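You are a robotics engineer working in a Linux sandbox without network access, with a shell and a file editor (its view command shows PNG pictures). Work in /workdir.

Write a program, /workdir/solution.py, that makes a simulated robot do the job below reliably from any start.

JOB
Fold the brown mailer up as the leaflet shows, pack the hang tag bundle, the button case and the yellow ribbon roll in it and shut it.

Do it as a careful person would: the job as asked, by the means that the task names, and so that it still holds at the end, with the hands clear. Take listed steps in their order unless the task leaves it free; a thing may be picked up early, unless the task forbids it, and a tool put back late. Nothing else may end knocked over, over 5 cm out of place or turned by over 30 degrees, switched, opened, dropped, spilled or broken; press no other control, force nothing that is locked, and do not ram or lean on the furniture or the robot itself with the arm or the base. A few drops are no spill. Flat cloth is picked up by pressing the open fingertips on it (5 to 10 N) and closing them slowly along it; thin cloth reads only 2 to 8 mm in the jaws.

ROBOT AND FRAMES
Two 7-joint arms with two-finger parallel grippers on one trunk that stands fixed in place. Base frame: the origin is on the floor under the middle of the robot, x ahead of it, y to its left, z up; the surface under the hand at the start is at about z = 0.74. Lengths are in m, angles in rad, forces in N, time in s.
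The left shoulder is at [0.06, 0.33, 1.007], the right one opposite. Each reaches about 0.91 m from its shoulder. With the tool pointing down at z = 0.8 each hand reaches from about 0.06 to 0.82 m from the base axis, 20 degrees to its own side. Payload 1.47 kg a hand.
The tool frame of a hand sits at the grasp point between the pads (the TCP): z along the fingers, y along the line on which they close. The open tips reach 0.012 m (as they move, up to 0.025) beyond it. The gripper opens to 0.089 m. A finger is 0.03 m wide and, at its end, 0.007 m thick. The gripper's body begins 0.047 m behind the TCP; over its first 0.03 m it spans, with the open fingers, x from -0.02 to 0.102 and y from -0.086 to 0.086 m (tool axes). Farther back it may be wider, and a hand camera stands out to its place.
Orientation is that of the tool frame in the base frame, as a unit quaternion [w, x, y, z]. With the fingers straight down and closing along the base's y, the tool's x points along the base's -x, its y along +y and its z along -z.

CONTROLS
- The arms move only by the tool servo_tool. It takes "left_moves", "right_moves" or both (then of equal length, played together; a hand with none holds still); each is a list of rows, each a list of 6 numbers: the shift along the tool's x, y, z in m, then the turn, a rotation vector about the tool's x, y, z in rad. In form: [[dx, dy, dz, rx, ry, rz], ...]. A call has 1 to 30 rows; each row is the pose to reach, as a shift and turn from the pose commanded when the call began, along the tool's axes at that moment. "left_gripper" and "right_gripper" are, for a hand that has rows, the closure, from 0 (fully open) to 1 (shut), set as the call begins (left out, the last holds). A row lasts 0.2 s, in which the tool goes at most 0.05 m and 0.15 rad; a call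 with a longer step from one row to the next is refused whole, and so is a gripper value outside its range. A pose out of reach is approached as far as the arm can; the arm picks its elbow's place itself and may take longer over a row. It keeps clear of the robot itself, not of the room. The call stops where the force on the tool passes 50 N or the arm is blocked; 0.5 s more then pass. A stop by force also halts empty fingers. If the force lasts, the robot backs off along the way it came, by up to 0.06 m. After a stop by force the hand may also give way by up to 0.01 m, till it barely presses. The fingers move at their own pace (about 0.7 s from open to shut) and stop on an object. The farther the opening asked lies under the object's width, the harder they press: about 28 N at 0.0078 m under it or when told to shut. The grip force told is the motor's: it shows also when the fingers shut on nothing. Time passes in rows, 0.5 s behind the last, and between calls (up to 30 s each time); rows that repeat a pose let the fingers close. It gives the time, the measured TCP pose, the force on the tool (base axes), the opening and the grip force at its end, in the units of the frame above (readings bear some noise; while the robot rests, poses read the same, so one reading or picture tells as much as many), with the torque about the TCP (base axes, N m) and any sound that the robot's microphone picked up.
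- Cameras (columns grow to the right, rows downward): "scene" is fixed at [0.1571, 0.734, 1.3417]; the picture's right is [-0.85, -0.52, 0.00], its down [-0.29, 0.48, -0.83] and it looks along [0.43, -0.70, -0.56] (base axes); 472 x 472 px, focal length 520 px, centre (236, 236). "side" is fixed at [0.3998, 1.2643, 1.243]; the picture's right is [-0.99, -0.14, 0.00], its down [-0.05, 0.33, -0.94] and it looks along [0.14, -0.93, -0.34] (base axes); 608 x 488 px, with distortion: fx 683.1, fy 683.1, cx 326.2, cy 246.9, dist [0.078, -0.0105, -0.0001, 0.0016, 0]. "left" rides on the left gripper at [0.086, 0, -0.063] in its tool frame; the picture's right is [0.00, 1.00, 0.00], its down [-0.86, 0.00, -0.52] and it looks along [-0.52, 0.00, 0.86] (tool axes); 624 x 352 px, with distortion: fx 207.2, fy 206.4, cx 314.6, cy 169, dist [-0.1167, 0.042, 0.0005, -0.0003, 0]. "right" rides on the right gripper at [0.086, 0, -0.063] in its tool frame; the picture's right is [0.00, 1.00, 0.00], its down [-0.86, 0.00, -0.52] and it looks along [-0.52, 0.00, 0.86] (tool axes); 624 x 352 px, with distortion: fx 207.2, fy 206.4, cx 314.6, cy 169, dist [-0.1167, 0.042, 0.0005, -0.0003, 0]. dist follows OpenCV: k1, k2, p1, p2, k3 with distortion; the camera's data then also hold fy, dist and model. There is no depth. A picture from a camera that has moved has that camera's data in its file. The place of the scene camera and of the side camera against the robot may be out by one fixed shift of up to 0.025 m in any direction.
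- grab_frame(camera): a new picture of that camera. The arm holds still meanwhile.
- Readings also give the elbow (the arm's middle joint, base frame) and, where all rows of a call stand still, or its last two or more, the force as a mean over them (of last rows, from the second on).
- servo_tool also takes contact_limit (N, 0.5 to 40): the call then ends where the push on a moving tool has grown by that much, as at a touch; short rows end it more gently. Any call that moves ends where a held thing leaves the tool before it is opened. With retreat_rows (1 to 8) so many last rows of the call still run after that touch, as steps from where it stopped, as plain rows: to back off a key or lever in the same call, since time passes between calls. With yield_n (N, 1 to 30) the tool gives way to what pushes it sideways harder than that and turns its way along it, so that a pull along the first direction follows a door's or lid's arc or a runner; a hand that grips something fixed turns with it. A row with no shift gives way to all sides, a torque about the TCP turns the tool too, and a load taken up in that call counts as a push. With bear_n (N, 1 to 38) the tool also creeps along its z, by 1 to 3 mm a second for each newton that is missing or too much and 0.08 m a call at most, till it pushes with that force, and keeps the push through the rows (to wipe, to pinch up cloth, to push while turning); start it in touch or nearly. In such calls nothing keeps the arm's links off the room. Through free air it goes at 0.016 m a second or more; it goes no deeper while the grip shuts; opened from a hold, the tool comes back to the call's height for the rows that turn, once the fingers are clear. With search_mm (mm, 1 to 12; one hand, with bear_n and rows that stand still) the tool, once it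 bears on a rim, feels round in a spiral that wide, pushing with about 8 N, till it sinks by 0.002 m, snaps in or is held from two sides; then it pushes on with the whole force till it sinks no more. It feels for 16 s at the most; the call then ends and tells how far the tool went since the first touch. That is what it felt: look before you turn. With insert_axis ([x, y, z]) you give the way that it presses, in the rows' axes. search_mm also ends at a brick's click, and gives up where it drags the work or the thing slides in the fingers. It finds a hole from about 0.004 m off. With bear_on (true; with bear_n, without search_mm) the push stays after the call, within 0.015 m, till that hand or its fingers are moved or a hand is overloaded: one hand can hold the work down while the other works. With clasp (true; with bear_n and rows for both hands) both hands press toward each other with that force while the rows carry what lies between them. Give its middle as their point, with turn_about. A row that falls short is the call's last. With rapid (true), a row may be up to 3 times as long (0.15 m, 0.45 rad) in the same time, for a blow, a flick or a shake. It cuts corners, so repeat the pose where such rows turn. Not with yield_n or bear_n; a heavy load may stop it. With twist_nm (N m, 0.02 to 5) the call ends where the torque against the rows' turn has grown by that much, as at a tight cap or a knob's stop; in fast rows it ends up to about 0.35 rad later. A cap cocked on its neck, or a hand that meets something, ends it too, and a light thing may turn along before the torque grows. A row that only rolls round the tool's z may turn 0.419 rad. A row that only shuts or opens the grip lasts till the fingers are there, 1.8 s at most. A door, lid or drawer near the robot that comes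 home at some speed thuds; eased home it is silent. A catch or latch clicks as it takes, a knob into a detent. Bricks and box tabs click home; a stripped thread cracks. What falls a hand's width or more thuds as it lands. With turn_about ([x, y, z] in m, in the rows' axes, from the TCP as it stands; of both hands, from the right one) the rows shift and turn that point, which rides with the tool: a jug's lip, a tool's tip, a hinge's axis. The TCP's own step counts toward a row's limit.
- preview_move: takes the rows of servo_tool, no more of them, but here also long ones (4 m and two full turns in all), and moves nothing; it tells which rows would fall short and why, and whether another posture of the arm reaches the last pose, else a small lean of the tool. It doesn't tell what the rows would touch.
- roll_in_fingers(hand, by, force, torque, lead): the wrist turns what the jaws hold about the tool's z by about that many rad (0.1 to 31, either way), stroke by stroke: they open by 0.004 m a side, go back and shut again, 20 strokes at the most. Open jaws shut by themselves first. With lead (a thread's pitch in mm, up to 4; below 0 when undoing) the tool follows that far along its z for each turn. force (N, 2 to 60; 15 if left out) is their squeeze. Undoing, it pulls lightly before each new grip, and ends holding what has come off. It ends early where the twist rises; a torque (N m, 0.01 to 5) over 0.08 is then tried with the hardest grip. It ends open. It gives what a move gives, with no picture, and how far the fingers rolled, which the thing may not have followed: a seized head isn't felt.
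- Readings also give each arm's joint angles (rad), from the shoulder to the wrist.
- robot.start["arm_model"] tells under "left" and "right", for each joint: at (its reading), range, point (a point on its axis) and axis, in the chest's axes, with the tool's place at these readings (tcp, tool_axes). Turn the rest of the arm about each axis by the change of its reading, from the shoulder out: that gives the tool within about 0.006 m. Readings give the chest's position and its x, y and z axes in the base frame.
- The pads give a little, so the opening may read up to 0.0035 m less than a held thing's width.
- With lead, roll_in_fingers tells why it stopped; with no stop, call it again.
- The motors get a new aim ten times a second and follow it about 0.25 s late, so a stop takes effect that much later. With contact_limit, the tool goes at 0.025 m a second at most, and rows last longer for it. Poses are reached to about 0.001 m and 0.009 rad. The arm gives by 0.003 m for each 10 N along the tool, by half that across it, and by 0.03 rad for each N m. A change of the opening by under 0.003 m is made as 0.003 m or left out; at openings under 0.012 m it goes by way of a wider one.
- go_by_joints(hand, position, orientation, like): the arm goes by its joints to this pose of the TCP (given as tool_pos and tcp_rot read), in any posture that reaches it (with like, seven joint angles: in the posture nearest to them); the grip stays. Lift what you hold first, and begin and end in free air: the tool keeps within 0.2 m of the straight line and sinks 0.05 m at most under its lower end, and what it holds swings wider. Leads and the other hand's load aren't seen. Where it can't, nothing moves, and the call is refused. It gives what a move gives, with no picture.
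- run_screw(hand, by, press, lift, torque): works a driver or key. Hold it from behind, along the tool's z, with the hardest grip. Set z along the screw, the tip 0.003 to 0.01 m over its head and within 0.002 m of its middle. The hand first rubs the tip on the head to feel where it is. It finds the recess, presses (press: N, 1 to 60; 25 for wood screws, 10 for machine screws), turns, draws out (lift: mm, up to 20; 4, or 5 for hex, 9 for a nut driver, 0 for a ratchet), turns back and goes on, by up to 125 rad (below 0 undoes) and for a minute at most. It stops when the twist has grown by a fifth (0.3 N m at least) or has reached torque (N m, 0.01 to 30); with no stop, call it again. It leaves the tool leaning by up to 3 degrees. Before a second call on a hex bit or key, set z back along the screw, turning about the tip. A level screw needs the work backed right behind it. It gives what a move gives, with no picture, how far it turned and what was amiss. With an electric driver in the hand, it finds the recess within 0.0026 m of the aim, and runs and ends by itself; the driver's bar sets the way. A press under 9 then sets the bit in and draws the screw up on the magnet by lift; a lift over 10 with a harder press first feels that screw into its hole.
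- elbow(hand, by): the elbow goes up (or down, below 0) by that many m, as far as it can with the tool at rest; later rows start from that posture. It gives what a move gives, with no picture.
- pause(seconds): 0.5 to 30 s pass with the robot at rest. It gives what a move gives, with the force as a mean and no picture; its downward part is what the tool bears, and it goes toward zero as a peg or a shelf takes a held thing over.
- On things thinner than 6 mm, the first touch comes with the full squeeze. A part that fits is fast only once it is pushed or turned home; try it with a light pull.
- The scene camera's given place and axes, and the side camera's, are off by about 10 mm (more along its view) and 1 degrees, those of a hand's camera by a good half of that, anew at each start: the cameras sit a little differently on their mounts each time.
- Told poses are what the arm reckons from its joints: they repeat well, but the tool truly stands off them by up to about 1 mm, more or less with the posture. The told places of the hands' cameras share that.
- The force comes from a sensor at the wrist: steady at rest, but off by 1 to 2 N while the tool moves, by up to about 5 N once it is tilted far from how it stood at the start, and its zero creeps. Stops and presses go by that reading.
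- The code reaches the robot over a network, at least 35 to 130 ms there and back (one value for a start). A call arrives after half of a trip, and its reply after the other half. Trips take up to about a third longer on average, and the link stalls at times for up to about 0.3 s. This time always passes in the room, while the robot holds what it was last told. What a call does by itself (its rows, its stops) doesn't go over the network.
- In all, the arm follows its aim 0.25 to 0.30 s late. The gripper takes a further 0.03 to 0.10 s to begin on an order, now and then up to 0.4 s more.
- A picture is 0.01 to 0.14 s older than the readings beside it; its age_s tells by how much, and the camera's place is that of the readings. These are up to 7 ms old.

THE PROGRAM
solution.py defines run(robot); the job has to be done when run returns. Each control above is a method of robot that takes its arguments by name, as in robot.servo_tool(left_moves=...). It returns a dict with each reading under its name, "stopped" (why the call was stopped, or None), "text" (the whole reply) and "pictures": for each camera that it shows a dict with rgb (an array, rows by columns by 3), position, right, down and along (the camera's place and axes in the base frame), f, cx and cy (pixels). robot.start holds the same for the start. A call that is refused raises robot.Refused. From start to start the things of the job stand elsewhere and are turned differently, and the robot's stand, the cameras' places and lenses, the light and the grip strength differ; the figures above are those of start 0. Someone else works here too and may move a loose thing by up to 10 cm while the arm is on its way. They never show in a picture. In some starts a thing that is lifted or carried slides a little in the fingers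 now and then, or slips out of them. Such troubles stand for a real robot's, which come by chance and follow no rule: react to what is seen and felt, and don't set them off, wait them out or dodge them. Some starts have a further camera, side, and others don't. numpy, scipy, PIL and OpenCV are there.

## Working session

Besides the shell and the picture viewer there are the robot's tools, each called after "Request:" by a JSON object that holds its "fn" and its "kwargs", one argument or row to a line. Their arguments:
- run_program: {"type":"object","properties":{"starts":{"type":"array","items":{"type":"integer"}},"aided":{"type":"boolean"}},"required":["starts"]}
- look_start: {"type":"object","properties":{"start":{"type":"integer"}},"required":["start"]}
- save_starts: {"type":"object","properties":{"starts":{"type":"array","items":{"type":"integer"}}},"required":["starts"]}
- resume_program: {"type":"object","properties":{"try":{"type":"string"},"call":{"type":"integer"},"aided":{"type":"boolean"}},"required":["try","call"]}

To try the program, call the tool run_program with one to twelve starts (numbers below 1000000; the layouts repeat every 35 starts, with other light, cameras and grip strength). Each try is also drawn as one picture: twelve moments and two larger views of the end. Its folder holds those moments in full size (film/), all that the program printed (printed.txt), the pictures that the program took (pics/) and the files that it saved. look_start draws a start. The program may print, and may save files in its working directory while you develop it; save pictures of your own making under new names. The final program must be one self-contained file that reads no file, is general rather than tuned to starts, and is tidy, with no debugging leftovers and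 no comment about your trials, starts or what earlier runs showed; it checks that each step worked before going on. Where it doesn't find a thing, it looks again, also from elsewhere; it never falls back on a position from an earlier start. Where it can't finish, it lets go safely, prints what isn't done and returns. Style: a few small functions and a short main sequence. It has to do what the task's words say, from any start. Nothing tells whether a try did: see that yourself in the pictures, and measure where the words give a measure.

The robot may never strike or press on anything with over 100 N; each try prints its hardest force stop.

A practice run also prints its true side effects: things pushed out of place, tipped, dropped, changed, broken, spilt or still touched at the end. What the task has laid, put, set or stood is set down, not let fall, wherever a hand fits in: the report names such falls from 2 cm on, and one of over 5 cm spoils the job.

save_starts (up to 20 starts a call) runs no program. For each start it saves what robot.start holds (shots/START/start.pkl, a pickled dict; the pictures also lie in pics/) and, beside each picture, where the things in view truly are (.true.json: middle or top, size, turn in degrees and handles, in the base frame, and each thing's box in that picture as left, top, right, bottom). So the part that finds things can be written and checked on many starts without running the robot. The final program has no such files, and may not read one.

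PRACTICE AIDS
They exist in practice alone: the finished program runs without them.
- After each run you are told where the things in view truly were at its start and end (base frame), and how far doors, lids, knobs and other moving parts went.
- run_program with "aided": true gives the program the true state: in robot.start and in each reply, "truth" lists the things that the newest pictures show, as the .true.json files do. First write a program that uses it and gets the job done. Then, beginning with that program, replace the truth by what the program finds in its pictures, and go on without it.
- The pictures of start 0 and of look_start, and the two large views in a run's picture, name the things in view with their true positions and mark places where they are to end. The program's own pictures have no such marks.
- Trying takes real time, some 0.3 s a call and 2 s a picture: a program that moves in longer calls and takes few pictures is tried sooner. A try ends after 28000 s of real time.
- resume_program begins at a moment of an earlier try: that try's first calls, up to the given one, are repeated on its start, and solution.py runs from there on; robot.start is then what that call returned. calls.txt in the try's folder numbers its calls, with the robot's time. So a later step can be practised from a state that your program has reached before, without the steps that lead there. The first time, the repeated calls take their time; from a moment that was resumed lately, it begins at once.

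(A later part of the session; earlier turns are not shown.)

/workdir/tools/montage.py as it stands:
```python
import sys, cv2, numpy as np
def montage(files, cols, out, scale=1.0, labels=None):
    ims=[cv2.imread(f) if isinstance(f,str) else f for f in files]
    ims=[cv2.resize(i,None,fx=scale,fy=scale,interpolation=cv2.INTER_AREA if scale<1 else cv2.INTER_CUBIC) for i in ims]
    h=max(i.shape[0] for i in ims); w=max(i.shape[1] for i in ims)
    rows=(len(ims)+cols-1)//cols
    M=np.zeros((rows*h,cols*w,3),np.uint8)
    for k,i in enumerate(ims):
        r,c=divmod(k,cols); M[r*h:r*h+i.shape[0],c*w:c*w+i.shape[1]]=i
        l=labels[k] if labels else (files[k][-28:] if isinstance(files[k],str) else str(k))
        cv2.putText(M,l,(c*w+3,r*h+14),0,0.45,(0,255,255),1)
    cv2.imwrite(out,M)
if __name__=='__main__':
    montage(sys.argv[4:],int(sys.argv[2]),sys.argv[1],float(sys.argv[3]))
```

```bash
cd /workdir; cat parts/2_model.py parts/5_fold.py
```

```text
# ---------------------------------------------------------- the mailer's shape

def panel_table():
    """name: (parent, way out from the crease, the crease's distance, outline on the flat blank)."""
    def both(half):
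        return half + [(-x, y) for x, y in half[::-1]]

    table = {
        'base': (None, Y, 0, both([(93.3, -59), (93.3, 59)])),
        'front wall': ('base', -Y, 59, both([(90, -59), (90, -122), (11, -122), (6, -113)])),
        'back wall': ('base', Y, 59, both([(90, 59), (90, 122)])),
        'lid': ('back wall', Y, 122, both([(82, 122), (82, 236.5)])),
        'tuck flap': ('lid', Y, 236.5, both([(76, 236.5), (76, 273), (69, 286.5), (56, 292.3)])),
    }
    ear = [(90, 62), (139, 62), (143, 67), (143, 104), (120, 117), (90, 119)]
    wing = [(82, 123.5), (96, 129), (108, 137.5), (134.5, 172), (134.5, 210), (82, 228)]
    for s, side in HAND.items():
        for name, parent, crease, outline in (
                ('front ear', 'front wall', 90, [(x, -y) for x, y in ear]),
                ('back ear', 'back wall', 90, ear),
                ('outer wall', 'base', 93.3, [(93.3, -59), (156.3, -59), (156.3, 59), (93.3, 59)]),
                ('wall top', f'{side} outer wall', 156.3, [(156.3, -55), (163, -55), (163, 55), (156.3, 55)]),
                ('inner wall', f'{side} wall top', 163, [(163, -55), (223, -52), (223, 52), (163, 55)]),
                ('lid wing', 'lid', 82, wing)):
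            table[f'{side} {name}'] = (parent, s * X, crease, [(s * x, y) for x, y in outline])
    return table


def rim_points(outline):
    """Points all round a panel, on each of its two faces."""
    corners = np.array(outline, float)
    ring = np.vstack([np.linspace(a, b, int(np.linalg.norm(b - a) / 9) + 1, endpoint=False)
                      for a, b in zip(corners, np.roll(corners, -1, axis=0))])
    return np.vstack([np.c_[ring, np.full(len(ring), z)] for z in (0, 3)])


PANELS = panel_table()
RIMS = {name: rim_points(panel[3]) for name, panel in PANELS.items()}
FACE_ENDS = np.cumsum([len(rim) // 2 for rim in RIMS.values() for _ in range(2)])[:-1]


class Mailer:
    """Where the mailer is and how far each of its creases is folded."""

    def __init__(self, x, y, yaw, folds=None):
        self.place, self.yaw = np.array([x, y, 0.0]), yaw
        self.turn = rot(yaw * Z)
        self.folds = {**dict.fromkeys(list(PANELS)[1:], 0.0), **(folds or {})}

    def moved(self, shift=(0, 0), turn=0, folds=None):
        return Mailer(*(self.place[:2] + shift), self.yaw + turn, {**self.folds, **(folds or {})})

    def points(self):
        """The rims of all panels in the base frame."""
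        frames = {'base': (self.turn, self.place)}
        for name, angle in self.folds.items():
            parent, way, distance, _ = PANELS[name]
            turn, place = frames[parent]
            fold = rot(angle * (way[1] * X - way[0] * Y))
            crease = distance * way + 1.5 * Z
            frames[name] = turn @ fold, place + turn @ (crease - fold @ crease)
        return np.vstack([RIMS[name] @ turn.T + place for name, (turn, place) in frames.items()])

    def pose(self, point, fingers, camera, tool=tip()):
        """The hand pose that puts a point of the tool on a point of the mailer's frame."""
        rotation = self.turn @ axes(fingers, camera)
        return self.place + self.turn @ point - rotation @ tool, rotation

    def is_near(self, other, distance, angle):
        return np.linalg.norm(self.place - other.place) < distance and abs(wrap(self.yaw - other.yaw)) < angle


# ------------------------------------------------------------ moving the mailer

def at_edge(edge):
    """The blank with its front wall out over the table's edge, turned to suit the right arm."""
    return Mailer(edge + 72, 50, -65)


def way_to_edge(box, edge):
    """Poses of the blank: to where it has room to turn, round, and out to the edge."""
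    goal = at_edge(edge)
    yaw = wrap(goal.yaw, box.yaw)
    stops = np.array([[*(box.place + box.turn @ PIVOT), box.yaw], [*turning_spot(edge), box.yaw],
                      [*turning_spot(edge), yaw], [*(goal.place + goal.turn @ PIVOT), yaw]])
    way = [stops[0]]
    for a, b in zip(stops, stops[1:]):
        way += list(np.linspace(a, b, int(np.linalg.norm((b - a) * (1, 1, 1, 5)) / 25) + 2)[1:])
    return [Mailer(*(stop[:3] - rot(stop[3] * Z) @ PIVOT)[:2], stop[3]) for stop in way]


def in_corner(box, corner, camera=Y, height=-1.8, gap=0.5):
    """Shut fingers on the table, in the corner between an ear and a side wall."""
    return box.pose(np.r_[corner * (np.array([151, 77]) + gap), height], -Z, camera)


def over_edge(path, edge):
    """Ease the fingers up where their path comes back onto the table."""
    return [raised(b, 2.3 * (abs(b[0][0] - edge) < 40 and b[0][0] > a[0][0])) for a, b in zip(path, path[1:])]


def stroke(way, corner):
    """As much of the way as the arms can go with the right hand in this corner."""
    for n, box in enumerate(way):
        poses = {s: in_corner(box, s * corner) for s in HAND}
        reach = [np.linalg.norm(stretch(s, poses[s])) for s in HAND]
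        apart = poses[-1][0][1] - poses[1][0][1]
        if abs(box.yaw - way[0].yaw) > 92 or apart < 45 or min(reach) < 240 or max(reach) > 700:
            return way[:n]
    return way


def drag_to_edge(job):
    """Slide the flat blank between two fingertips, in as many strokes as it takes."""
    arms = job.arms
    for _ in range(8):
        if job.box.is_near(at_edge(job.edge), 9, 4):
            return
        way = way_to_edge(job.box, job.edge)
        corner = max(np.array([(1, 1), (1, -1), (-1, 1), (-1, -1)]), key=lambda c: len(stroke(way, c)))
        way = stroke(way, corner)
        if len(way) < 2:
            raise Trouble('the blank is out of reach')
        cameras = {s: Y * np.sign(way[len(way) // 2].turn[:, 1] @ heading(25 * s)) for s in HAND}

        def cage(box, **place):
            return {s: in_corner(box, s * corner, cameras[s], **place) for s in HAND}

        arms.enter(cage(way[0], height=24, gap=8), grip={-1: 0, 1: 0})
        if not arms.move(cage(way[0], height=4, gap=8), step=4, touch=5):
            arms.move({s: [cage(way[0], gap=8)[s], cage(way[0])[s]] for s in HAND}, step=3)
            arms.move({s: over_edge([cage(box)[s] for box in way], job.edge) for s in HAND}, step=13)
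            arms.move(cage(way[-1], height=2, gap=4))
            job.box = way[-1]
        job.look()
    raise Trouble('the blank did not get to the edge of the table')


def centre(job):
    """Slide the mailer by its front wall to where both arms work best, unless it is there."""
    arms, goal = job.arms, Mailer(max(490, job.edge + 85), MIDDLE, -90, job.box.folds)
    if job.box.is_near(goal, 22, 7):
        return

    def on_wall(box, height):
        return box.pose((0, -59, height), -Z, X)

    arms.enter({1: on_wall(job.box, 80)}, grip={1: 34})
    arms.move({1: on_wall(job.box, 38)}, step=10)
    pinch_card(arms, 1)
    arms.move({1: on_wall(goal, 39)}, step=15, turn=4.5)
    arms.grip({1: 30})
    job.box = goal
    job.look()


def pinch_card(arms, *sides):
    arms.grip(dict.fromkeys(sides, 0))
    check_card(arms, *sides)


def check_card(arms, *sides):
    if not all(1 < arms.width(s) < 9 for s in sides):
        raise Trouble('the card is not in the fingers')


# -------------------------------------------------------- front and back walls

def press_down(arms, side, pose):
    """Come down the last bit onto the card and bear on it."""
    arms.move({side: raised(pose, 16)}, step=20)
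    arms.move({side: pose}, step=4)


def on_base(box):
    return box.pose((-30, 18, -2.5), lean(24, 90), -X)


def on_side_wall(box, side):
    """Open fingers pressing a flat side wall to the table."""
    return box.pose((190 * side, 0, -7.5), lean(15, 90 - 90 * side), side * X, tip(70, 15))


def under_front(box, angle, tilt=45, push=2):
    """Shut fingers, from the robot's side, under the front wall at an angle."""
    along, face = rot(-angle * X) @ -Y, rot(-angle * X) @ Z
    fingers, flat = lean(tilt, -90), rot(tilt * X) @ Y
    crease = np.array([-30, push - 59, 1.5])
    if angle < 90 - tilt:
        point = crease + 63 * along - 1.5 * face + 14 * fingers - 6.3 * flat
    else:
        point = crease + 49 * along - (1.5 + 5 * abs(flat @ face)) * face
    return box.pose(point, fingers, -X)


def under_lid(box, angle, x=-48):
    """Shut left fingers behind the lid, which is in line with the back wall at an angle."""
    along, face = rot(angle * X) @ Y, rot(angle * X) @ Z
    tilt, azimuth = (np.interp(angle, (26, 80, 120, 150), v) for v in ((55, 50, 35, 25), (190, 175, 135, 120)))
    tool = axes(lean(tilt, azimuth), heading(azimuth - 90))
    depth = np.clip((x + 77) / max(tool[0, 2], 0.1), 0, 35)
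    corners = np.array([(i, j * (5 + k / 12), -k) for i, j, k in product((-15, 15), (-1, 1), (0, depth))]) @ tool.T
    point = (x, 59, 1.5) + 198 * along - (1.5 + (corners @ face).max()) * face
    return box.pose(point, tool[:, 2], tool[:, 0])


def crease_front(job):
    """Lift the front wall from below, where it stands out over the table's edge."""
    drag_to_edge(job)
    arms, box = job.arms, job.box
    arms.enter({-1: raised(on_base(box), 40), 1: under_front(box, 60, 25, -70)}, grip={-1: 0, 1: 0})
    press_down(arms, -1, on_base(box))
    arms.move({1: [under_front(box, 20, 25, -14), under_front(box, 0, 25, -12)]}, step=20)
    arms.move({1: [under_front(box, angle, 25, 1) for angle in (0, 5, 10, 15)]}, step=4)
    arms.move({1: [under_front(box, angle, np.interp(angle, (15, 40), (25, 45))) for angle in range(20, 101, 5)]},
              step=6, wait=10)
    arms.move({1: [under_front(box, angle, push=0) for angle in (90, 80, 70, 60)] + [under_front(box, 60, push=-25)]},
              step=12)


def crease_back(job):
    """Press the sprung front wall down so that the lid tips up, get under the lid and lift it."""
    arms, box = job.arms, job.box

    def on_front(angle):
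        c, s = cs(angle)
        return box.pose((30, -59 - 34 * c + 6.5 * s, 2 + 34 * s), -Z, X)

    front, above = box.folds['front wall'], box.pose((30, -70, 90), -Z, X)
    holding = box.pose((20, -5, -2), lean(18, -45), X)
    arms.enter({1: above, -1: under_lid(box, 30, -190)}, grip={-1: 0, 1: 0})
    arms.move({1: on_front(front + 10), -1: under_lid(box, 26, -165)}, step=20)
    arms.move({1: [on_front(angle) for angle in np.linspace(front, 0, 5)]}, step=6)
    arms.move({-1: under_lid(box, 26)}, step=20)
    arms.move({1: [on_front(20), on_front(40), above]}, step=8)
    arms.move({1: raised(holding, 60)}, step=20)
    press_down(arms, 1, holding)
    arms.move({-1: [under_lid(box, angle) for angle in range(32, 97, 8)]}, step=18, wait=10)
    arms.move({-1: [under_lid(box, angle) for angle in range(88, 23, -8)] + [under_lid(box, 24, -170)]}, step=25)


def raise_front(job):
    """Overbend the front wall so that it springs back to upright."""
    arms, box = job.arms, job.box
    arms.enter({-1: raised(on_base(box), 100), 1: under_front(box, 60, push=-50)}, grip={-1: 0, 1: 0})
    press_down(arms, -1, on_base(box))
    arms.move({1: under_front(box, 25, push=-10)}, step=10)
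    arms.move({1: [under_front(box, angle) for angle in np.linspace(30, 149, 13)]}, step=6, wait=40)
    arms.move({1: [under_front(box, angle, push=0) for angle in range(140, 69, -10)] + [under_front(box, 70, push=-25)]},
              step=12)


def raise_back(job):
    """Overbend the back wall, by the lid, so that it springs back to upright."""
    arms, box = job.arms, job.box
    arms.enter({-1: under_lid(box, 26, -170), 1: raised(on_side_wall(box, 1), 100)}, grip={-1: 0, 1: 70})
    press_down(arms, 1, on_side_wall(box, 1))
    arms.move({-1: under_lid(box, 26)}, step=20)
    arms.move({-1: [under_lid(box, angle) for angle in range(32, 153, 8)]}, step=18, wait=40)
    arms.move({-1: [under_lid(box, angle) for angle in range(144, 63, -8)] + [under_lid(box, 64, -170)]}, step=25)


# ---------------------------------------------------------- ears and side walls

def behind_ear(box, side, end, angle, gap=0):
    """Shut fingers on the outside of the back (end 1) or front (end -1) ear at an angle."""
    c, s = cs(angle)
    along, face = np.array([side * c, -end * s, 0]), np.array([side * s, end * c, 0])
    azimuth = np.interp(angle, (0, 45, 90, 150), (15, 0, -20, -50) if end > 0 else (-30, -25, -20, -15))
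    fingers = lean(np.interp(angle, (0, 90, 150), (45, 42, 36)), azimuth) * (side, 1, 1)
    camera = heading(azimuth + 90) * (side, 1, 1)
    corners = np.array(list(product((-15, 15), (-5, 5), [0]))) @ axes(fingers, camera).T
    touching = np.average(corners, axis=0, weights=np.exp(-(corners @ face) / 2))
    point = (90 * side, 60 * end, 0) + (38 - touching @ along) * along + (1.5 + gap - (corners @ face).min()) * face
    return box.pose(point + (6 - corners[:, 2].min()) * Z, fingers, camera)


def fold_ears(job, side):
    """Overbend the two ears of one side so that they stay turned in."""
    centre(job)
    arms, box = job.arms, job.box
    arms.enter({-side: raised(on_side_wall(box, -side), 100), side: drawn_back(behind_ear(box, side, 1, -15, 12), 120)},
               grip={-side: 70, side: 0})
    press_down(arms, -side, on_side_wall(box, -side))
    for end, most in ((1, 150), (-1, 144)):
        start = behind_ear(box, side, end, -15, 12)
        arms.move({side: [drawn_back(start, 75), start]}, step=25)
        arms.move({side: [behind_ear(box, side, end, angle) for angle in np.linspace(-5, most, 14)]}, step=9, wait=30)
        arms.move({side: [behind_ear(box, side, end, angle) for angle in np.linspace(most, 75, 6)]}, step=12)
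        arms.move({side: drawn_back(arms.aim[side], 90)})


def on_front_wall(box, side, lift=0, roll=0):
    """The jaws round the front wall, with the mailer lifted and rolled by them."""
    turn = rot(side * roll * Y)
    return box.pose(turn @ (52 * side, -59, 34) + lift * Z, turn @ lean(25, 90 - 90 * side), side * X)


def at_side(box, side, x, z, tilt, width, y=-28, slant=35):
    """The outer fingertip at (x, z) beside a side wall; the hand slants forward, clear of the lid."""
    c, s = cs(tilt)
    point = side * (x - c * width / 2), y, z + s * width / 2
    return box.pose(point, rot(side * tilt * Y) @ lean(slant, -90), Y, tip(width, -15))


def raise_side(arms, box, side):
    """Lift the mailer to get a finger under a side wall, stand that up and turn its top in."""
    def under(angle, radius=112):
        c, s = cs(angle)
        return at_side(box, side, 96.7 + radius * c, radius * s - 3.5, 55, 0)

    holding = on_front_wall(box, -side)
    arms.enter({-side: drawn_back(holding, 70), side: at_side(box, side, 260, 70, 55, 0)},
               {-side: 40, side: 0}, {side: SIDE_POSTURE})
    arms.move({-side: holding, side: at_side(box, side, 250, 22, 55, 0)}, step=15)
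    pinch_card(arms, -side)
    arms.move({-side: on_front_wall(box, -side, 35, 8)}, step=8)
    check_card(arms, -side)
    arms.move({side: at_side(box, side, 203, 22, 55, 0)}, step=10)
    arms.move({-side: holding, side: under(23)}, step=8)
    arms.move({side: [under(angle) for angle in range(30, 91, 10)] + [under(88, 100)]}, step=12)
    arms.move({side: at_side(box, side, 131, 54, 55, 48)}, grip={side: 48}, step=20, wait=2)
    arms.move({side: [at_side(box, side, x, z, tilt, 48) for x, z, tilt in ((100, 52, 55), (98.5, 51, 40), (97.5, 50, 27))]},
              step=6, turn=4)


def tuck_in_side(arms, box, side, depth):
    """Close the jaws down on a side wall so that its tabs sink into their slots."""
    arms.move({side: [at_side(box, side, 96.5, 47, 0, 48), at_side(box, side, 96, 25, 0, 48, -22, 28)]}, step=5, turn=4)
    for width, z in ((38, 19), (30, 14), (24, 12), (17, 12), (12, 18)):
        arms.move({side: at_side(box, side, 95.5, z, 0, width, -22, 28)}, grip={side: width}, step=10, wait=2)
    arms.grip({side: 6})
    arms.move({side: raised(arms.aim[side], -depth)}, step=3, wait=2)
    arms.grip({side: 24})


def press_side_home(arms, box, side):
    def on_top(height):
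        return box.pose((88 * side, -4, height), lean(25, -90), Y, tip(0, -15))

    arms.move({side: arms.shifted(side, box.turn @ (0, -30, 80))})
    arms.move({side: [on_top(82), on_top(70)]}, grip={side: 0}, step=8)
    arms.move({side: on_top(55)}, step=3, wait=3)
    arms.move({side: [on_top(85), raised(box.pose((100 * side, -50, 85), lean(25, -90), Y), 20)]})


def roll_side(job, side):
    """Stand a side wall up, roll its inner wall over the ears and lock it till it clicks."""
    centre(job)
    arms, box, clicks = job.arms, job.box, job.arms.clicks
    first = box.folds[HAND[-side] + ' outer wall'] < 45
    raise_side(arms, box, side)
    if first:
        # Nothing holds the back wall upright yet, so the free hand does while its ear is trapped.
        arms.grip({-side: 30})
        arms.move({-side: drawn_back(arms.aim[-side], 70)})
        arms.move({-side: [under_lid(box, 110, -200), under_lid(box, 68, -200), under_lid(box, 68)]}, grip={-side: 0})
        arms.move({-side: [under_lid(box, angle) for angle in (80, 90, 98)]}, step=10)
    for depth in (10, 12, 14):
        tuck_in_side(arms, box, side, depth)
        if first and depth == 10:
            arms.move({-side: [under_lid(box, 75), under_lid(box, 75, -200)]})
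        press_side_home(arms, box, side)
        if arms.clicks >= clicks + 2:
            break
        arms.move({side: at_side(box, side, 100, 85, 0, 48, -45)}, grip={side: 48}, wait=3)
    else:
        raise Trouble(f'the {HAND[side]} wall did not click home')
    if not first:
        arms.grip({-side: 30})
        arms.move({-side: drawn_back(arms.aim[-side], 70)})


# ---------------------------------------------------------------------- the lid

def on_lid(tilt, point):
    """A point of the lid, which has come forward from upright by tilt; z runs from its crease to the tuck flap's."""
    return (0, 59, 64.5) + rot(tilt * X) @ point


def on_tuck(box, angle, tilt=0):
    """The right jaws round the tuck flap, from the side."""
    flap = rot((tilt + angle) * X)
    return box.pose(on_lid(tilt, (52, 0, 114.4)) + flap @ (32 * Z), flap @ lean(70, 0), flap @ -Z)


def on_wing(box, side, angle, tilt=3):
    """The jaws round a wing of the lid."""
    lid, along = rot(tilt * X), heading(-angle) * (side, 1, 1)
    return box.pose(on_lid(tilt, (82 * side, 0, 66) + 20 * along), lid @ (-along - Z) / np.sqrt(2), lid @ Z)


def lid_press(box, tilt, along=114.4):
    return box.pose(on_lid(tilt, (15, 0, along)) + 3 * Z, lean(12, 0), Y)


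def astride(box, tilt, angle, slant):
    """Open jaws over the ridge between lid and tuck flap, which set the angles of both."""
    point = on_lid(tilt, (5, 0, 114.4)) + rot((tilt + angle) * X) @ (0, 1.5, 33)
    return box.pose(point, lean(slant, -90), -X, tip(43, 0, -21.5))


def fold_tuck(job):
    centre(job)
    arms, box = job.arms, job.box
    tilt, angle = box.folds['lid'] + box.folds['back wall'] - 90, box.folds['tuck flap']
    start, holding = on_tuck(box, angle, tilt), on_front_wall(box, -1)
    arms.enter({1: drawn_back(start, 90), -1: drawn_back(holding, 80)}, grip={1: 50, -1: 26})
    arms.move({1: start, -1: holding}, step=20)
    pinch_card(arms, -1, 1)
    arms.move({1: [on_tuck(box, a) for a in np.linspace(angle, 115, 8)]}, step=10, wait=30)
    arms.move({1: [on_tuck(box, a) for a in (100, 86, 72)]}, step=10)
    arms.grip({1: 24, -1: 24})
    arms.move({1: drawn_back(arms.aim[1], 110), -1: drawn_back(holding, 90)})
    arms.move({-1: arms.shifted(-1, box.turn @ (-60, 0, 30))})


def release_wing(arms, box, side):
    arms.grip({side: 16})
    arms.move({side: drawn_back(on_wing(box, side, 90, 30), 60)}, step=15)
    arms.move({side: [arms.shifted(side, box.turn @ (55 * side, 0, 0)),
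                      box.pose((200 * side, -20, 220), lean(35, -90), Y)]})
    arms.withdraw(box.place, [side])


def fold_wings(job):
    """Fold both wings in, lead them inside the walls and leave the lid half lowered."""
    centre(job)
    arms, box = job.arms, job.box
    tilt = box.folds['lid'] + box.folds['back wall'] - 90
    start = {s: on_wing(box, s, box.folds[HAND[s] + ' lid wing'], tilt) for s in HAND}
    arms.enter({s: drawn_back(start[s], 150) for s in HAND}, {-1: 50, 1: 50}, dict.fromkeys(HAND, WING_POSTURE))
    arms.move(start, step=20)
    pinch_card(arms, -1, 1)
    arms.move({s: [on_wing(box, s, a) for a in np.linspace(box.folds[HAND[s] + ' lid wing'], 93, 8)] for s in HAND},
              step=10)
    arms.move({s: [on_wing(box, s, 93, t) for t in (10, 20, 30)] for s in HAND}, step=8)
    release_wing(arms, box, 1)
    arms.enter({1: raised(lid_press(box, 30), 30)}, grip={1: 0})
    arms.move({1: raised(lid_press(box, 30), -1)}, step=8)
    release_wing(arms, box, -1)
    arms.move({1: [lid_press(box, t) for t in (37, 44, 52)]}, step=8, wait=25)
    arms.move({1: [lid_press(box, t) for t in (44, 36, 28)]}, step=10)


def shut(job):
    """Bend the tuck flap in behind the front wall and press the lid home."""
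    arms, box = job.arms, job.box
    tilt, angle = box.folds['lid'] + box.folds['back wall'] - 90, box.folds['tuck flap']
    arms.enter({1: raised(astride(box, tilt, angle, 0), 25)}, grip={1: 43})
    course = [(tilt, angle + 5, 0), (tilt + 2, 86, 0), (tilt + 3, 98, 0), (tilt + 4, 110, 0),
              (50, 112, 10), (58, 112, 18), (64, 111, 24), (69, 106, 28)]
    arms.move({1: [astride(box, *point) for point in course]}, step=4)
    arms.move({1: raised(arms.aim[1], 60)}, grip={1: 60}, step=8)
    arms.move({1: raised(lid_press(box, 65, 100), 25)}, grip={1: 0})
    arms.move({1: [lid_press(box, t, 100) for t in (70, 80, 86, 92.5)]}, step=6, wait=25)
```

```bash
cd /workdir; cat parts/3_vision.py parts/6_main.py
```

```text
# -------------------------------------------------------------------- vision

# name: (width across the jaws, area of its colour in mm2, bounds of log R/G, bounds of log G/B)
THINGS = {
    'button case': (52, 3900, (0.42, 3), (-0.4, 0.35)),
    'hang tag bundle': (47, 1100, (-2, 0), (-2, -0.2)),
    'yellow ribbon roll': (54, 2200, (-0.1, 0.45), (0.8, 5)),
}
THING_HEIGHT = 16
FINGER = np.array([(x, y, z) for x in (-22, 22) for y, z in ((38, 17), (58, 17), (20, -47), (100, -47))])
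PALM = np.array([(x, y, -44) for x in (-20, 42) for y in (-100, 100)])


class View:
    """An undistorted picture from a hand's camera."""

    def __init__(self, picture, hand, mount):
        self.lens = np.array([[picture['f'], 0, picture['cx']], [0, picture['fy'], picture['cy']], [0, 0, 1]])
        rgb = cv2.undistort(np.ascontiguousarray(picture['rgb']), self.lens, np.array(picture['dist'], float))
        red, green, blue = np.log(cv2.GaussianBlur(np.float32(rgb), (0, 0), 0.7) + 3).transpose(2, 0, 1)
        self.redness, self.yellowness, self.brownness = red - green, green - blue, red - blue
        self.place = 1000 * np.array(picture['position']) - TABLE
        self.axes = np.array([picture['right'], picture['down'], picture['along']]).T
        self.mount = mount
        left, right, palm = (self.covered(part @ hand[1].T + hand[0]) for part in (FINGER, FINGER * (1, -1, 1), PALM))
        dark = rgb.max(axis=2) < 0.42 * np.percentile(rgb.max(axis=2), 75)
        self.clear = cv2.dilate(np.uint8(palm | (left | right) & dark), np.ones((7, 7))) == 0

    def covered(self, corners):
        mask = np.zeros(self.brownness.shape, np.uint8)
        return cv2.fillConvexPoly(mask, cv2.convexHull(np.int32(self.project(corners))), 1) > 0

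    def camera(self):
        """The camera's place and axes, corrected for how it sits on its mount."""
        return self.place + self.axes @ self.mount[:3], self.axes @ rot(self.mount[3:])

    def project(self, points):
        place, turn = self.camera()
        rays = (points - place) @ turn @ self.lens.T
        return rays[..., :2] / np.maximum(rays[..., 2:], 10)

    def ground(self, height=0):
        """For each pixel, the (x, y) at which its ray comes down to a height."""
        place, turn = self.camera()
        rows, columns = np.indices(self.clear.shape)
        rays = np.dstack([columns, rows, np.ones_like(rows)]) @ np.linalg.inv(self.lens).T @ turn.T
        return place[:2] + rays[..., :2] * (height - place[2]) / np.minimum(rays[..., 2:], -1e-3)

    def find_card(self, edge):
        """Mark the card, in the part of the picture that has the table behind it."""
        self.spots = self.ground()
        x, y = self.spots.transpose(2, 0, 1)
        self.known = self.clear & (x > edge + 10) & (x < edge + 430) & (abs(y - 40) < 500)
        coloured = np.uint8((self.redness > 0.42) | (self.yellowness > 0.7))
        self.known &= cv2.dilate(coloured, np.ones((7, 7))) == 0
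        if self.known.sum() < 5000:
            raise Trouble('the table is not in view')
        level = np.percentile(self.brownness[self.known], 97) - 0.17
        fine = np.uint8(cv2.resize(self.brownness, None, fx=3, fy=3, interpolation=cv2.INTER_CUBIC) > level)
        fine = without_slits(fine)
        outside, inside = (cv2.distanceTransform(m, cv2.DIST_L2, 5) for m in (1 - fine, fine))
        self.distance = cv2.GaussianBlur(outside - inside, (0, 0), 1.5) / 3
        self.card = self.known & (fine[1::3, 1::3] > 0)

    def silhouette(self, pixels, zoom=1):
        mask = np.zeros(np.multiply(self.clear.shape, zoom), np.uint8)
        for face in np.split(np.int32(16 * (zoom * (pixels + 0.5) - 0.5)), FACE_ENDS):
            cv2.fillPoly(mask, [face], 1, shift=4)
        return mask

    def expected(self, points):
        return self.known & (self.silhouette(self.project(points)) > 0)

    def contour(self, points):
        """Which points lie on the outline of the silhouette, where it can be seen."""
        pixels = self.project(points)
        inner = cv2.erode(without_slits(self.silhouette(pixels, 3)), np.ones((5, 5)))
        known = cv2.erode(np.uint8(self.known), np.ones((5, 5)))
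        return (sample(inner, 3 * pixels + 1, 0) == 0) & (sample(known, pixels, 0) > 0)

    def find_thing(self, name, edge, height=THING_HEIGHT):
        """(place, bearing of the long side) of a thing, or None."""
        _, area, reds, yellows = THINGS[name]
        spots = self.ground(height - 3)
        mask = self.clear & (reds[0] < self.redness) & (self.redness < reds[1])
        mask &= (yellows[0] < self.yellowness) & (self.yellowness < yellows[1])
        mask &= (abs(spots[..., 0] - edge - 230) < 250) & (abs(spots[..., 1] - 20) < 640)
        count, labels = cv2.connectedComponents(cv2.morphologyEx(np.uint8(mask), cv2.MORPH_CLOSE, np.ones((3, 3))))
        hulls = [cv2.convexHull(np.float32(spots[labels == i])) for i in range(1, count)]
        hulls = [hull for hull in hulls if 0.5 < cv2.contourArea(hull) / area < 2.2]
        if not hulls:
            return None
        middle, (a, b), angle = cv2.minAreaRect(max(hulls, key=cv2.contourArea))
        # Of the tag bundle it is the band that shows, which runs across it.
        return np.array([*middle, 0]), angle + 90 * ((a < b) != (name == 'hang tag bundle'))


def sample(image, pixels, order=1):
    return map_coordinates(image, [pixels[..., 1], pixels[..., 0]], float, order, 'nearest')


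def without_slits(mask):
    return cv2.morphologyEx(mask, cv2.MORPH_CLOSE, cv2.getStructuringElement(cv2.MORPH_ELLIPSE, (11, 11)))


def find_edge(views):
    """The x of the table's front edge, where the pale top meets the brown floor."""
    xs = np.arange(190, 540.0)
    grid = np.stack(np.meshgrid(xs, np.arange(-400, 450.0, 10), [0]), axis=-1)[:, :, 0]
    steps = []
    for view in views:
        near, far = view.project(grid - 5 * X), view.project(grid + 5 * X)
        seen = (near >= 0).all(axis=-1) & (sample(np.uint8(view.clear), far, 0) > 0)
        steps.append(seen * np.clip(sample(view.brownness, near) - sample(view.brownness, far), -0.3, 0.3))
    profile = np.mean(steps, axis=(0, 1))
    if profile.max() < 0.03:
        raise Trouble('the edge of the table is not in view')
    peak = (abs(xs - xs[profile.argmax()]) < 10) * np.maximum(profile - profile.max() / 2, 0)
    return xs @ peak / peak.sum()


def overlap(box, views):
    """How well the mailer's silhouette covers the card in the pictures, from 0 to 1."""
    points = box.points()
    pairs = [(view.expected(points), view.card) for view in views]
    return sum((a & b).sum() for a, b in pairs) / max(1, sum((a | b).sum() for a, b in pairs))


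def centred(box, views):
    """Shift the mailer till its silhouette has the same middle as the card."""
    seen = np.vstack([view.spots[view.card] for view in views])
    for _ in range(3):
        points = box.points()
        drawn = np.vstack([view.spots[view.expected(points)] for view in views])
        if len(seen) and len(drawn):
            box = box.moved(seen.mean(axis=0) - drawn.mean(axis=0))
    return box


def refine(box, views, loose=(), mounts=()):
    """Fit the mailer's place and folds, and any camera mounts, to the card's outline."""
    names = [n for n, angle in box.folds.items() if n in loose or abs(angle) > 1]
    spread = np.r_[50, 50, 20, [15 if n in loose else 2 for n in names],
                   [5, 5, 5, 0.7, 0.7, 0.7] * len(mounts), [0.3] * len(views)]

    def model(values):
        for mount, value in zip(mounts, values[3 + len(names):-len(views)].reshape(-1, 6)):
            mount[:] = value
        return box.moved(values[:2], values[2], {n: box.folds[n] + v for n, v in zip(names, values[3:])})

    def misses(values, contours, scale):
        points = model(values).points()
        miss = np.concatenate([sample(view.distance, 3 * view.project(points[on]) + 1) - blur
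                               for view, on, blur in zip(views, contours, values[-len(views):])])
        return np.r_[miss / np.hypot(1, miss / scale), values / spread]

    values = np.zeros(len(spread))
    for scale in (8, 4, 2, 1, 1):
        contours = [view.contour(model(values).points()) for view in views]
        values = least_squares(misses, values, x_scale=spread, max_nfev=8, args=(contours, scale)).x
    return model(values)


def locate(box, views, loose=(), turns=range(-45, 46, 15)):
    """Find the mailer anew, however it was shifted and its loose creases turned out."""
    best = refine(box, views, loose)
    if overlap(best, views) > 0.93:
        return best
    guess = max([best] + [centred(box.moved(turn=t), views) for t in turns], key=lambda b: overlap(b, views))
    for name in 2 * list(loose):
        options = [guess] + [guess.moved(folds={name: angle}) for angle in range(0, 121, 15)]
        guess = max(options, key=lambda b: overlap(b, views) + 0.003 * (b is options[0]))
    return max(best, refine(guess, views, loose), key=lambda b: overlap(b, views))


class Job:
    """The arms and all that is known of the table."""

    def __init__(self, robot):
        self.arms = Arms(robot)
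        self.mounts = {s: np.zeros(6) for s in HAND}
        self.box = self.edge = None
        self.things = {}
        self.packed = []

    def view(self, side):
        picture = self.arms.call('grab_frame', camera=HAND[side])['pictures'][HAND[side]]
        return View(picture, self.arms.pose(side), self.mounts[side])

    def card_views(self):
        views = [self.view(s) for s in HAND]
        for view in views:
            view.find_card(self.edge)
        return views

    def survey(self):
        """Find the table's edge, the flat blank and the things, and calibrate the cameras on the blank."""
        for s in HAND:
            self.arms.swing(s, (np.array([370, -170 * s, 340]), axes(-Z, -X)), SURVEY_POSTURE)
        views = [self.view(s) for s in HAND]
        self.edge = find_edge(views)
        for view in views:
            view.find_card(self.edge)
        box = locate(Mailer(self.edge + 200, 0, 0), views, turns=range(0, 360, 15))
        self.arms.withdraw(box.place)
        views += self.card_views()
        box = refine(box, views, mounts=list(self.mounts.values()))
        if overlap(box, views) < 0.92:
            raise Trouble('the flat blank was not found')
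        self.box, self.edge = box, find_edge(views)
        for name in THINGS:
            finds = [(view.find_thing(name, self.edge), view.place) for view in views]
            finds = [(np.linalg.norm(found[0] - place), found) for found, place in finds if found]
            self.things[name] = min(finds, key=lambda f: f[0])[1] if finds else None

    def look(self, folds=None):
        """Withdraw and measure the mailer; folds tells which creases were worked and how far."""
        for shift in (0, 70 * X, -70 * X):
            self.arms.withdraw(self.box.place + shift)
            views = self.card_views()
            box = locate(self.box.moved(folds=folds), views, list(folds or {}))
            if overlap(box, views) > 0.8:
                self.box = box
                return views
        raise Trouble('the mailer does not look as it should')


# --------------------------------------------------------------- main sequence

def prepare(job):
    if job.box is None:
        job.survey()
    clear_table(job)


def ears(side):
    return {f'{HAND[side]} front ear': 90, f'{HAND[side]} back ear': 90}


def walls(side):
    return {f'{HAND[side]} {part}': 90 for part in ('outer wall', 'wall top', 'inner wall')}


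# what is done, how, and the angles at which the creases should then rest
STEPS = [
    ('make room', prepare, {}),
    ('crease the front wall', crease_front, {'front wall': 50}),
    ('crease the back wall', crease_back, {'back wall': 42, 'front wall': 38}),
    ('stand the front wall up', raise_front, {'front wall': 84}),
    ('stand the back wall up', raise_back, {'back wall': 82}),
    ('fold the right ears in', partial(fold_ears, side=1), ears(1)),
    ('fold the left ears in', partial(fold_ears, side=-1), ears(-1)),
    ('roll the right wall in', partial(roll_side, side=1), walls(1)),
    ('roll the left wall in', partial(roll_side, side=-1), walls(-1)),
    ('pack the things', pack, {}),
    ('fold the tuck flap', fold_tuck, {'tuck flap': 65, 'lid': 5}),
    ('fold the wings in', fold_wings, {'lid': 35, 'left lid wing': 85, 'right lid wing': 85}),
    ('shut the lid', shut, {'lid': 90, 'tuck flap': 90}),
]


def carry_out(job, action, folds):
    """Do one step and look whether it worked; try again if it did not."""
    for _ in range(TRIES):
        try:
            action(job)
            trouble = None
        except Trouble as error:
            trouble = error
            job.arms.let_go()
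        if job.box:
            job.look(folds)
            short = [name for name, angle in folds.items() if job.box.folds[name] < angle - 15]
            if not short and not trouble:
                return
            trouble = trouble or Trouble(f'not folded far enough: {", ".join(short)}')
    raise trouble


def run(robot):
    job = Job(robot)
    for n, (_, action, folds) in enumerate(STEPS):
        try:
            carry_out(job, action, folds)
        except Trouble as trouble:
            print(f'Gave up: {trouble}. Not done: {"; ".join(step[0] for step in STEPS[n:])}.')
            with suppress(Trouble):
                job.arms.let_go()
                job.arms.withdraw(job.box.place if job.box else 450 * X)
            return
    print('The mailer is folded, packed and shut.')
```

```bash
cd /workdir; cat parts/4_things.py parts/dev.py tools/mk.py; ls runs | tail -20; cat tools/last.sh
```

```text
# ------------------------------------------------------- handling the things

MIDDLE = 25
PIVOT = 55 * Y
STACK = 2 * Y


def thing_pose(place, azimuth, tilt, width, height):
    """The jaws round a thing, with their lowest corner at a height."""
    rotation = axes(lean(tilt, azimuth), heading(azimuth))
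    return place + (height + 15 * abs(cs(tilt)[1])) * Z - rotation @ tip(width), rotation


def best_grip(name, place, yaw):
    """(side, azimuth, tilt) for picking a thing up: upright and square where the arm reaches."""
    width = THINGS[name][0]
    skews = dict.fromkeys(range(0, 180, 20), 0) if name == 'yellow ribbon roll' else {
        skew: 2 * abs(skew) for skew in (0, 14, -14, 28, -28)}
    options = []
    for s, (skew, cost), flip, tilt in product(HAND, skews.items(), (0, 180), (10, -10, -20, -30, -45)):
        outward = bearing(place - shoulder(s))
        azimuth = wrap(yaw + skew + flip, outward + 25 * s)
        reach = np.linalg.norm(stretch(s, thing_pose(place, azimuth, tilt, width, 0)))
        if abs(azimuth - outward - 25 * s) < 115 and reach < 685:
            cost += 10 - tilt + np.linalg.norm(place - shoulder(s)) / 15 + abs(azimuth - 100 * s) / 30
            options.append((cost, s, azimuth, tilt))
    if not options:
        raise Trouble(f'the {name} is out of reach')
    return min(options)[1:]


def search(job, name):
    """Look for a thing from one place after another."""
    for x, y, s in product((0, 110, -90), (140, 460), HAND):
        job.arms.withdraw(job.box.place)
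        place = np.array([np.clip(job.edge + 170, 450, 520) + x, -s * y, 330])
        job.arms.move({s: (place, axes(-Z, -s * Y))})
        found = job.view(s).find_thing(name, job.edge)
        if found:
            return found
    raise Trouble(f'the {name} is nowhere to be seen')


def pick_up(job, name):
    """Look at a thing from close by, take it and lift it a little; gives the grip."""
    arms, width = job.arms, THINGS[name][0]
    place, yaw = job.things.get(name) or search(job, name)
    s, azimuth, tilt = best_grip(name, place, yaw)
    arms.enter({s: thing_pose(place, azimuth, tilt, width, 100)}, grip={s: OPEN})
    found = job.things[name] = job.view(s).find_thing(name, job.edge)
    turned = 0 if not found or name == 'yellow ribbon roll' else wrap(found[1] - yaw, 0, 180)
    if not found or np.linalg.norm(found[0] - place) > 25 or abs(turned) > 15:
        raise Trouble(f'the {name} is not where it was')
    low = thing_pose(found[0], azimuth + turned, tilt, width, 2.5)
    arms.move({s: [raised(low, 50), raised(low, 24)]}, grip={s: min(OPEN, width + 34)})
    if arms.move({s: low}, step=4, touch=6):
        raise Trouble(f'something is in the way of the {name}')
    arms.grip({s: width - 7})
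    job.things[name] = None
    arms.move({s: raised(low, 30)}, step=15)
    check_held(arms, s, name)
    return s, azimuth + turned, tilt


def check_held(arms, side, name):
    if not -5 < arms.width(side) - THINGS[name][0] < 6:
        raise Trouble(f'the {name} is not in the fingers')


def set_down(arms, side, name, floor):
    """Lower the held thing till it touches, at most to the pose floor, and let it go."""
    check_held(arms, side, name)
    if not arms.move({side: floor}, step=2, touch=3.5):
        raise Trouble(f'nothing took the weight of the {name}')
    arms.grip({side: THINGS[name][0] + 14})


def turning_spot(edge):
    return np.array([np.clip(500, edge + 80, edge + 170), MIDDLE, 0])


def room_left(job, place):
    """How far a place is from where the mailer and the hands at work will be."""
    sweep = np.linspace(job.box.place + job.box.turn @ PIVOT, turning_spot(job.edge), 9)
    from_blank = np.linalg.norm(sweep - place, axis=1).min() - 305
    return min(abs(place[1] - MIDDLE) - 400, from_blank if job.box.folds['front wall'] < 20 else 99)


def park(job, name):
    """Put a thing down at the side, out of the way and within easy reach."""
    arms, width = job.arms, THINGS[name][0]
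    s, azimuth, tilt = pick_up(job, name)
    others = [found[0] for found in job.things.values() if found]
    spots = [np.array([x, MIDDLE - y * s, 0])
             for x, y in product(np.arange(job.edge + 60, min(job.edge + 350, 690), 10), (415, 440, 465))]

    def merit(spot):
        clearance = min([130] + [np.linalg.norm(spot - other) for other in others])
        return clearance + 10 * min(0, room_left(job, spot)) - (abs(spot[0] - 500) + abs(spot[1])) / 20

    spot = max(spots, key=merit)
    azimuth = wrap(azimuth, bearing(spot - shoulder(s)))
    over = thing_pose(spot, np.clip(azimuth, -125, 125), tilt, width, 32)
    arms.move({s: [over, raised(over, -20)]}, step=20)
    set_down(arms, s, name, raised(over, -37))
    arms.move({s: raised(over, 70)})
    job.things[name] = job.view(s).find_thing(name, job.edge)


def clear_table(job):
    """Move the things out of the way of the folding."""
    for _ in range(4 * len(THINGS)):
        for name in THINGS:
            job.things[name] = job.things.get(name) or search(job, name)
        in_way = [name for name, (place, _) in job.things.items() if room_left(job, place) < -12]
        if not in_way:
            return
        try:
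            park(job, max(in_way, key=lambda name: abs(job.things[name][0][1] - MIDDLE)))
        except Trouble:
            job.arms.let_go()
        job.arms.withdraw(job.box.place)
    raise Trouble('the things could not be moved aside')


def lay_in(job, name):
    """Carry a thing into the mailer from the front and set it on what is there."""
    arms, box, width = job.arms, job.box, THINGS[name][0]
    if best_grip(name, *(job.things.get(name) or search(job, name)))[2] < 0:
        park(job, name)
        arms.withdraw(box.place)
    s, _, tilt = pick_up(job, name)

    def over(x, y, height, turn=0):
        return thing_pose(box.place + box.turn @ (STACK + (x, y, 0)), box.yaw - 90 - turn, tilt, width, height)

    arms.move({s: [raised(arms.aim[s], 50), over(230 * s, -50, 85, 30 * s)]}, step=25)
    check_held(arms, s, name)
    level = 3 + THING_HEIGHT * len(job.packed)
    arms.move({s: [over(60 * s, -30, 85), over(0, -6, 78), over(0, 0, level + 14)]}, step=18)
    set_down(arms, s, name, over(0, 0, -3))
    arms.move({s: [over(0, -8, 80), over(60 * s, -40, 120), over(220 * s, -60, 140, 50 * s)]})


def is_packed(job, name, views):
    height = 3 + THING_HEIGHT * (len(job.packed) + 1)
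    finds = [view.find_thing(name, job.edge, height) for view in views]
    return any((abs(job.box.turn.T @ (found[0] - job.box.place))[:2] < (70, 48)).all() for found in finds if found)


def pack(job):
    for name in THINGS:
        for _ in range(2 * TRIES):
            try:
                centre(job)
                lay_in(job, name)
            except Trouble:
                job.arms.let_go()
            if is_packed(job, name, job.look()):
                job.packed.append(name)
                break
        else:
            raise Trouble(f'the {name} did not get into the mailer')




# ======================= development harness =======================
import sys as _sys, pickle as _pickle, time as _time
np.set_printoptions(suppress=True,precision=1,linewidth=220)
_SH={'front wall':'F','back wall':'B','left front ear':'eLF','right front ear':'eRF','left back ear':'eLB','right back ear':'eRB','left outer wall':'Lo','left wall top':'Lt','left inner wall':'Li','right outer wall':'Ro','right wall top':'Rt','right inner wall':'Ri','lid':'lid','tuck flap':'tuck','left lid wing':'wL','right lid wing':'wR'}
_D=dict(T={},fresh={},n=0,job=None,log=[],looks=[],pics=[],states=[],seen={})
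def _note(r):
    t=r.get('truth',[]); t=t['things'] if isinstance(t,dict) else t
    _D['fresh']={x['name']:x for x in t}; _D['T'].update(_D['fresh']); _D['seen'].update(_D['fresh'])
def _true(T):
    m=T.get('brown mailer')
    if not m: return None
    yaw=m['yaw']; P=[T.get(f'brown mailer {k} outer wall') for k in('left','right')]
    if all(P): yaw=bearing(np.array(P[1]['pivot'])-P[0]['pivot'])
    return Mailer(m['centre'][0]*1e3,m['centre'][1]*1e3,yaw),{n[13:]:t['now'] for n,t in T.items() if 'now' in t and n.startswith('brown')}
def _L(*a): _D['log'].append(' '.join(map(str,a)))
def _P(*a): _L(*a); print(*a)
_call=Arms.call
def _dcall(self,control,**k):
    r=_call(self,control,**k); _D['n']+=1; _note(r)
    if control=='grab_frame': _D['pics'].append((k['camera'],r['pictures'][k['camera']],self.pose(1 if k['camera']=='right' else -1)))
    if r.get('stopped') or 'out of reach' in r['text']: _L('   !',control,r.get('stopped'),*[l[:300] for l in r['text'].split('\n') if 'out of reach' in l])
    if control=='go_by_joints': _L('   swing',k['hand'],np.round(r[k['hand']+'_joint angles'],1),r['clock'])
    if r.get('heard'): _L('   heard',r['heard'])
    return r
Arms.call=_dcall
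_move=Arms.move
def _dmove(self,*a,**k):
    f=_sys._getframe(1)
    while f.f_code.co_name in('grip','enter'): f=f.f_back
    try: return _move(self,*a,**k)
    finally:
        b=_D['job'].box or Mailer(0,0,0); T=_D['fresh']; t=_true(T); s=''
        for h in HAND:
            p,R=self.pose(h); q=b.turn.T@(p+R@tip(self.width(h))-b.place); J=np.abs(self.reading[HAND[h]+'_joint angles'])
            if q[2]<250: s+=f" {HAND[h][0]}{np.round(q).astype(int)}F{b.turn.T@self.reading[HAND[h]+'_wrist_force']}w{self.width(h):.0f}"
            if J[[0,2,3,4,6]].max()>2.95 or J[1]>1.95: s+=f" J{HAND[h][0]}{np.round(self.reading[HAND[h]+'_joint angles'],1)}"
        if t: s+=f" m{np.round(b.turn.T@(t[0].place-b.place))[:2].astype(int)}y{wrap(t[0].yaw-b.yaw):.0f}t{T['brown mailer']['tilt']} "+' '.join(f"{_SH[n]}{v:.0f}" for n,v in sorted(t[1].items()) if abs(v-b.folds[n])>2.5)
        if 'THINGS' in f.f_code.co_names or f.f_code.co_name in('over',): 
            n=f.f_locals.get('name'); x=T.get(n)
            if x: s+=f" @{np.round(np.array(x['centre'])*1e3-TABLE).astype(int)}y{x['yaw']:.0f}t{x['tilt']}"
        if f.f_code.co_name!='withdraw' or ' J' in s: _L(f"#{_D['n']} {f.f_code.co_name}:{f.f_lineno}{s}")
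Arms.move=_dmove
_init=Job.__init__
def _dinit(self,robot):
    _init(self,robot); _D['job']=self; _note(robot.start)
    if RESUME:
        self.box=Mailer(*RESUME['box']); self.edge=RESUME['edge']; self.packed=RESUME['packed']
        self.things={n:(np.array(f[0]),f[1]) if f else None for n,f in RESUME['things'].items()}
        for s in HAND: self.mounts[s][:]=RESUME['mounts'][s]
Job.__init__=_dinit
def _report(self,tag,prior,folds,views):
    t=_true(_D['seen']); b=self.box
    _D['looks'].append(dict(tag=tag,prior=prior and (*prior.place[:2],prior.yaw,prior.folds),folds=folds,edge=self.edge,mounts={s:m.copy() for s,m in self.mounts.items()},pics=_D['pics'][-(4 if tag=='survey' else 2):],truth=dict(_D['seen'])))
    if not b: return
    s=f"  {tag} ({b.place[0]:.0f},{b.place[1]:.0f},{b.yaw:.0f})"+(f" o{overlap(b,views):.2f}" if views else '')
    if t:
        s+=f" err{(b.place-t[0].place)[:2]}{wrap(b.yaw-t[0].yaw):.1f} "+' '.join(f"{_SH[n]}{b.folds[n]:.0f}/{v:.0f}" for n,v in t[1].items() if abs(v-b.folds[n])>4 or n in(folds or {}))
        if OVERRIDE and (tag!='survey'): self.box=Mailer(*t[0].place[:2],t[0].yaw,{**(prior.folds if prior else {}),**(folds or {}),**t[1]})
    else: s+=' '+' '.join(f"{_SH[n]}{b.folds[n]:.0f}" for n in folds or {})
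    _P(s)
_look=Job.look
def _dlook(self,folds=None):
    prior=self.box; self.arms.withdraw(self.box.place); _D['seen']={}; v=None
    try: v=_look(self,folds)
    except Trouble as e:
        _P('  LOOK FAILED',e)
        if not OVERRIDE: raise
        v=self.card_views()
    finally: _report(self,'look',prior,folds,v)
    return v
Job.look=_dlook
_survey=Job.survey
def _dsurvey(self):
    try: _survey(self)
    finally:
        _report(self,'survey',None,None,None); _P(f'  edge {self.edge}',*self.mounts.values(),*[f"{n[:3]}{f[0][:2]}{f[1]:.0f}" if f else '-' for n,f in self.things.items()])
Job.survey=_dsurvey
_tinit=Trouble.__init__
def _dt(self,*a): _tinit(self,*a); _P(f"  #{_D['n']} TROUBLE",*a)
Trouble.__init__=_dt
_carry=carry_out
def carry_out(job,action,folds):
    k=[s[1] for s in STEPS].index(action)
    if k<FIRST or k>LAST: return
    b=job.box
    _D['states'].append((k,_D['n'],b and dict(box=(float(b.place[0]),float(b.place[1]),float(b.yaw),{n:float(v) for n,v in b.folds.items()}),edge=float(job.edge),packed=list(job.packed),things={n:(f[0].tolist(),float(f[1])) if f else None for n,f in job.things.items()},mounts={s:m.tolist() for s,m in job.mounts.items()})))
    _L(f"== {k} {STEPS[k][0]} after call {_D['n']} clock {job.arms.reading['clock']} real {_time.time()-_D['t0']:.0f}")
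    _carry(job,action,folds)
_run=run
def run(robot):
    _D['t0']=_time.time(); _D['n']=BASE
    try: _run(robot)
    finally:
        _L(f"end real {_time.time()-_D['t0']:.0f}")
        open('log.txt','w').write('\n'.join(_D['log'])+'\n'); _pickle.dump(_D['states'],open('states.pkl','wb')); _pickle.dump(_D['looks'],open('looks.pkl','wb'))
#!/usr/bin/env python3
"""mk.py final | mk.py [o] [last=K] [from=RUN:K] [tries=N] [extra=FILE]"""
import sys,glob,pickle
a=dict((x.split('=')+[1])[:2] for x in sys.argv[1:])
s=''.join(open(f).read() for f in sorted(glob.glob('/workdir/parts/[0-9]_*.py')))
if 'final' not in a:
    st=None;k=n=0
    if 'from' in a:
        r,k=a['from'].split(':'); k=int(k); d=glob.glob(f'/workdir/runs/{int(r):03d}_*')[0]
        _,n,st=[x for x in pickle.load(open(d+'/states.pkl','rb')) if x[0]==k][0]; print('resume',d.split('/')[-1],'call',n)
    s+=f"\nOVERRIDE={'o' in a}; FIRST={k}; LAST={a.get('last',99)}; BASE={n}; RESUME={st!r}\nTRIES={a.get('tries',3)}\n"+open('/workdir/parts/dev.py').read()
    if 'extra' in a: s+=open(a['extra']).read()
open('/workdir/solution.py','w').write(s); compile(s,'solution.py','exec')
039_start33
040_start33
041_start33
042_start33
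043_start33
044_start33
045_start33
046_start33
047_start33
048_start33
049_start33
050_start26
050_start33
050_start6
051_start26
052_start13
052_start26
052_start32
052_start33
052_start6
#!/bin/bash
# montage of the pictures of the last run: cols scale [filter]
cd /workdir; d=runs/$(ls runs | tail -1); python3 tools/montage.py view/a.png $1 $2 $(ls $d/pics/*.png | grep -v /000_ | grep -E "${3:-.}")
```

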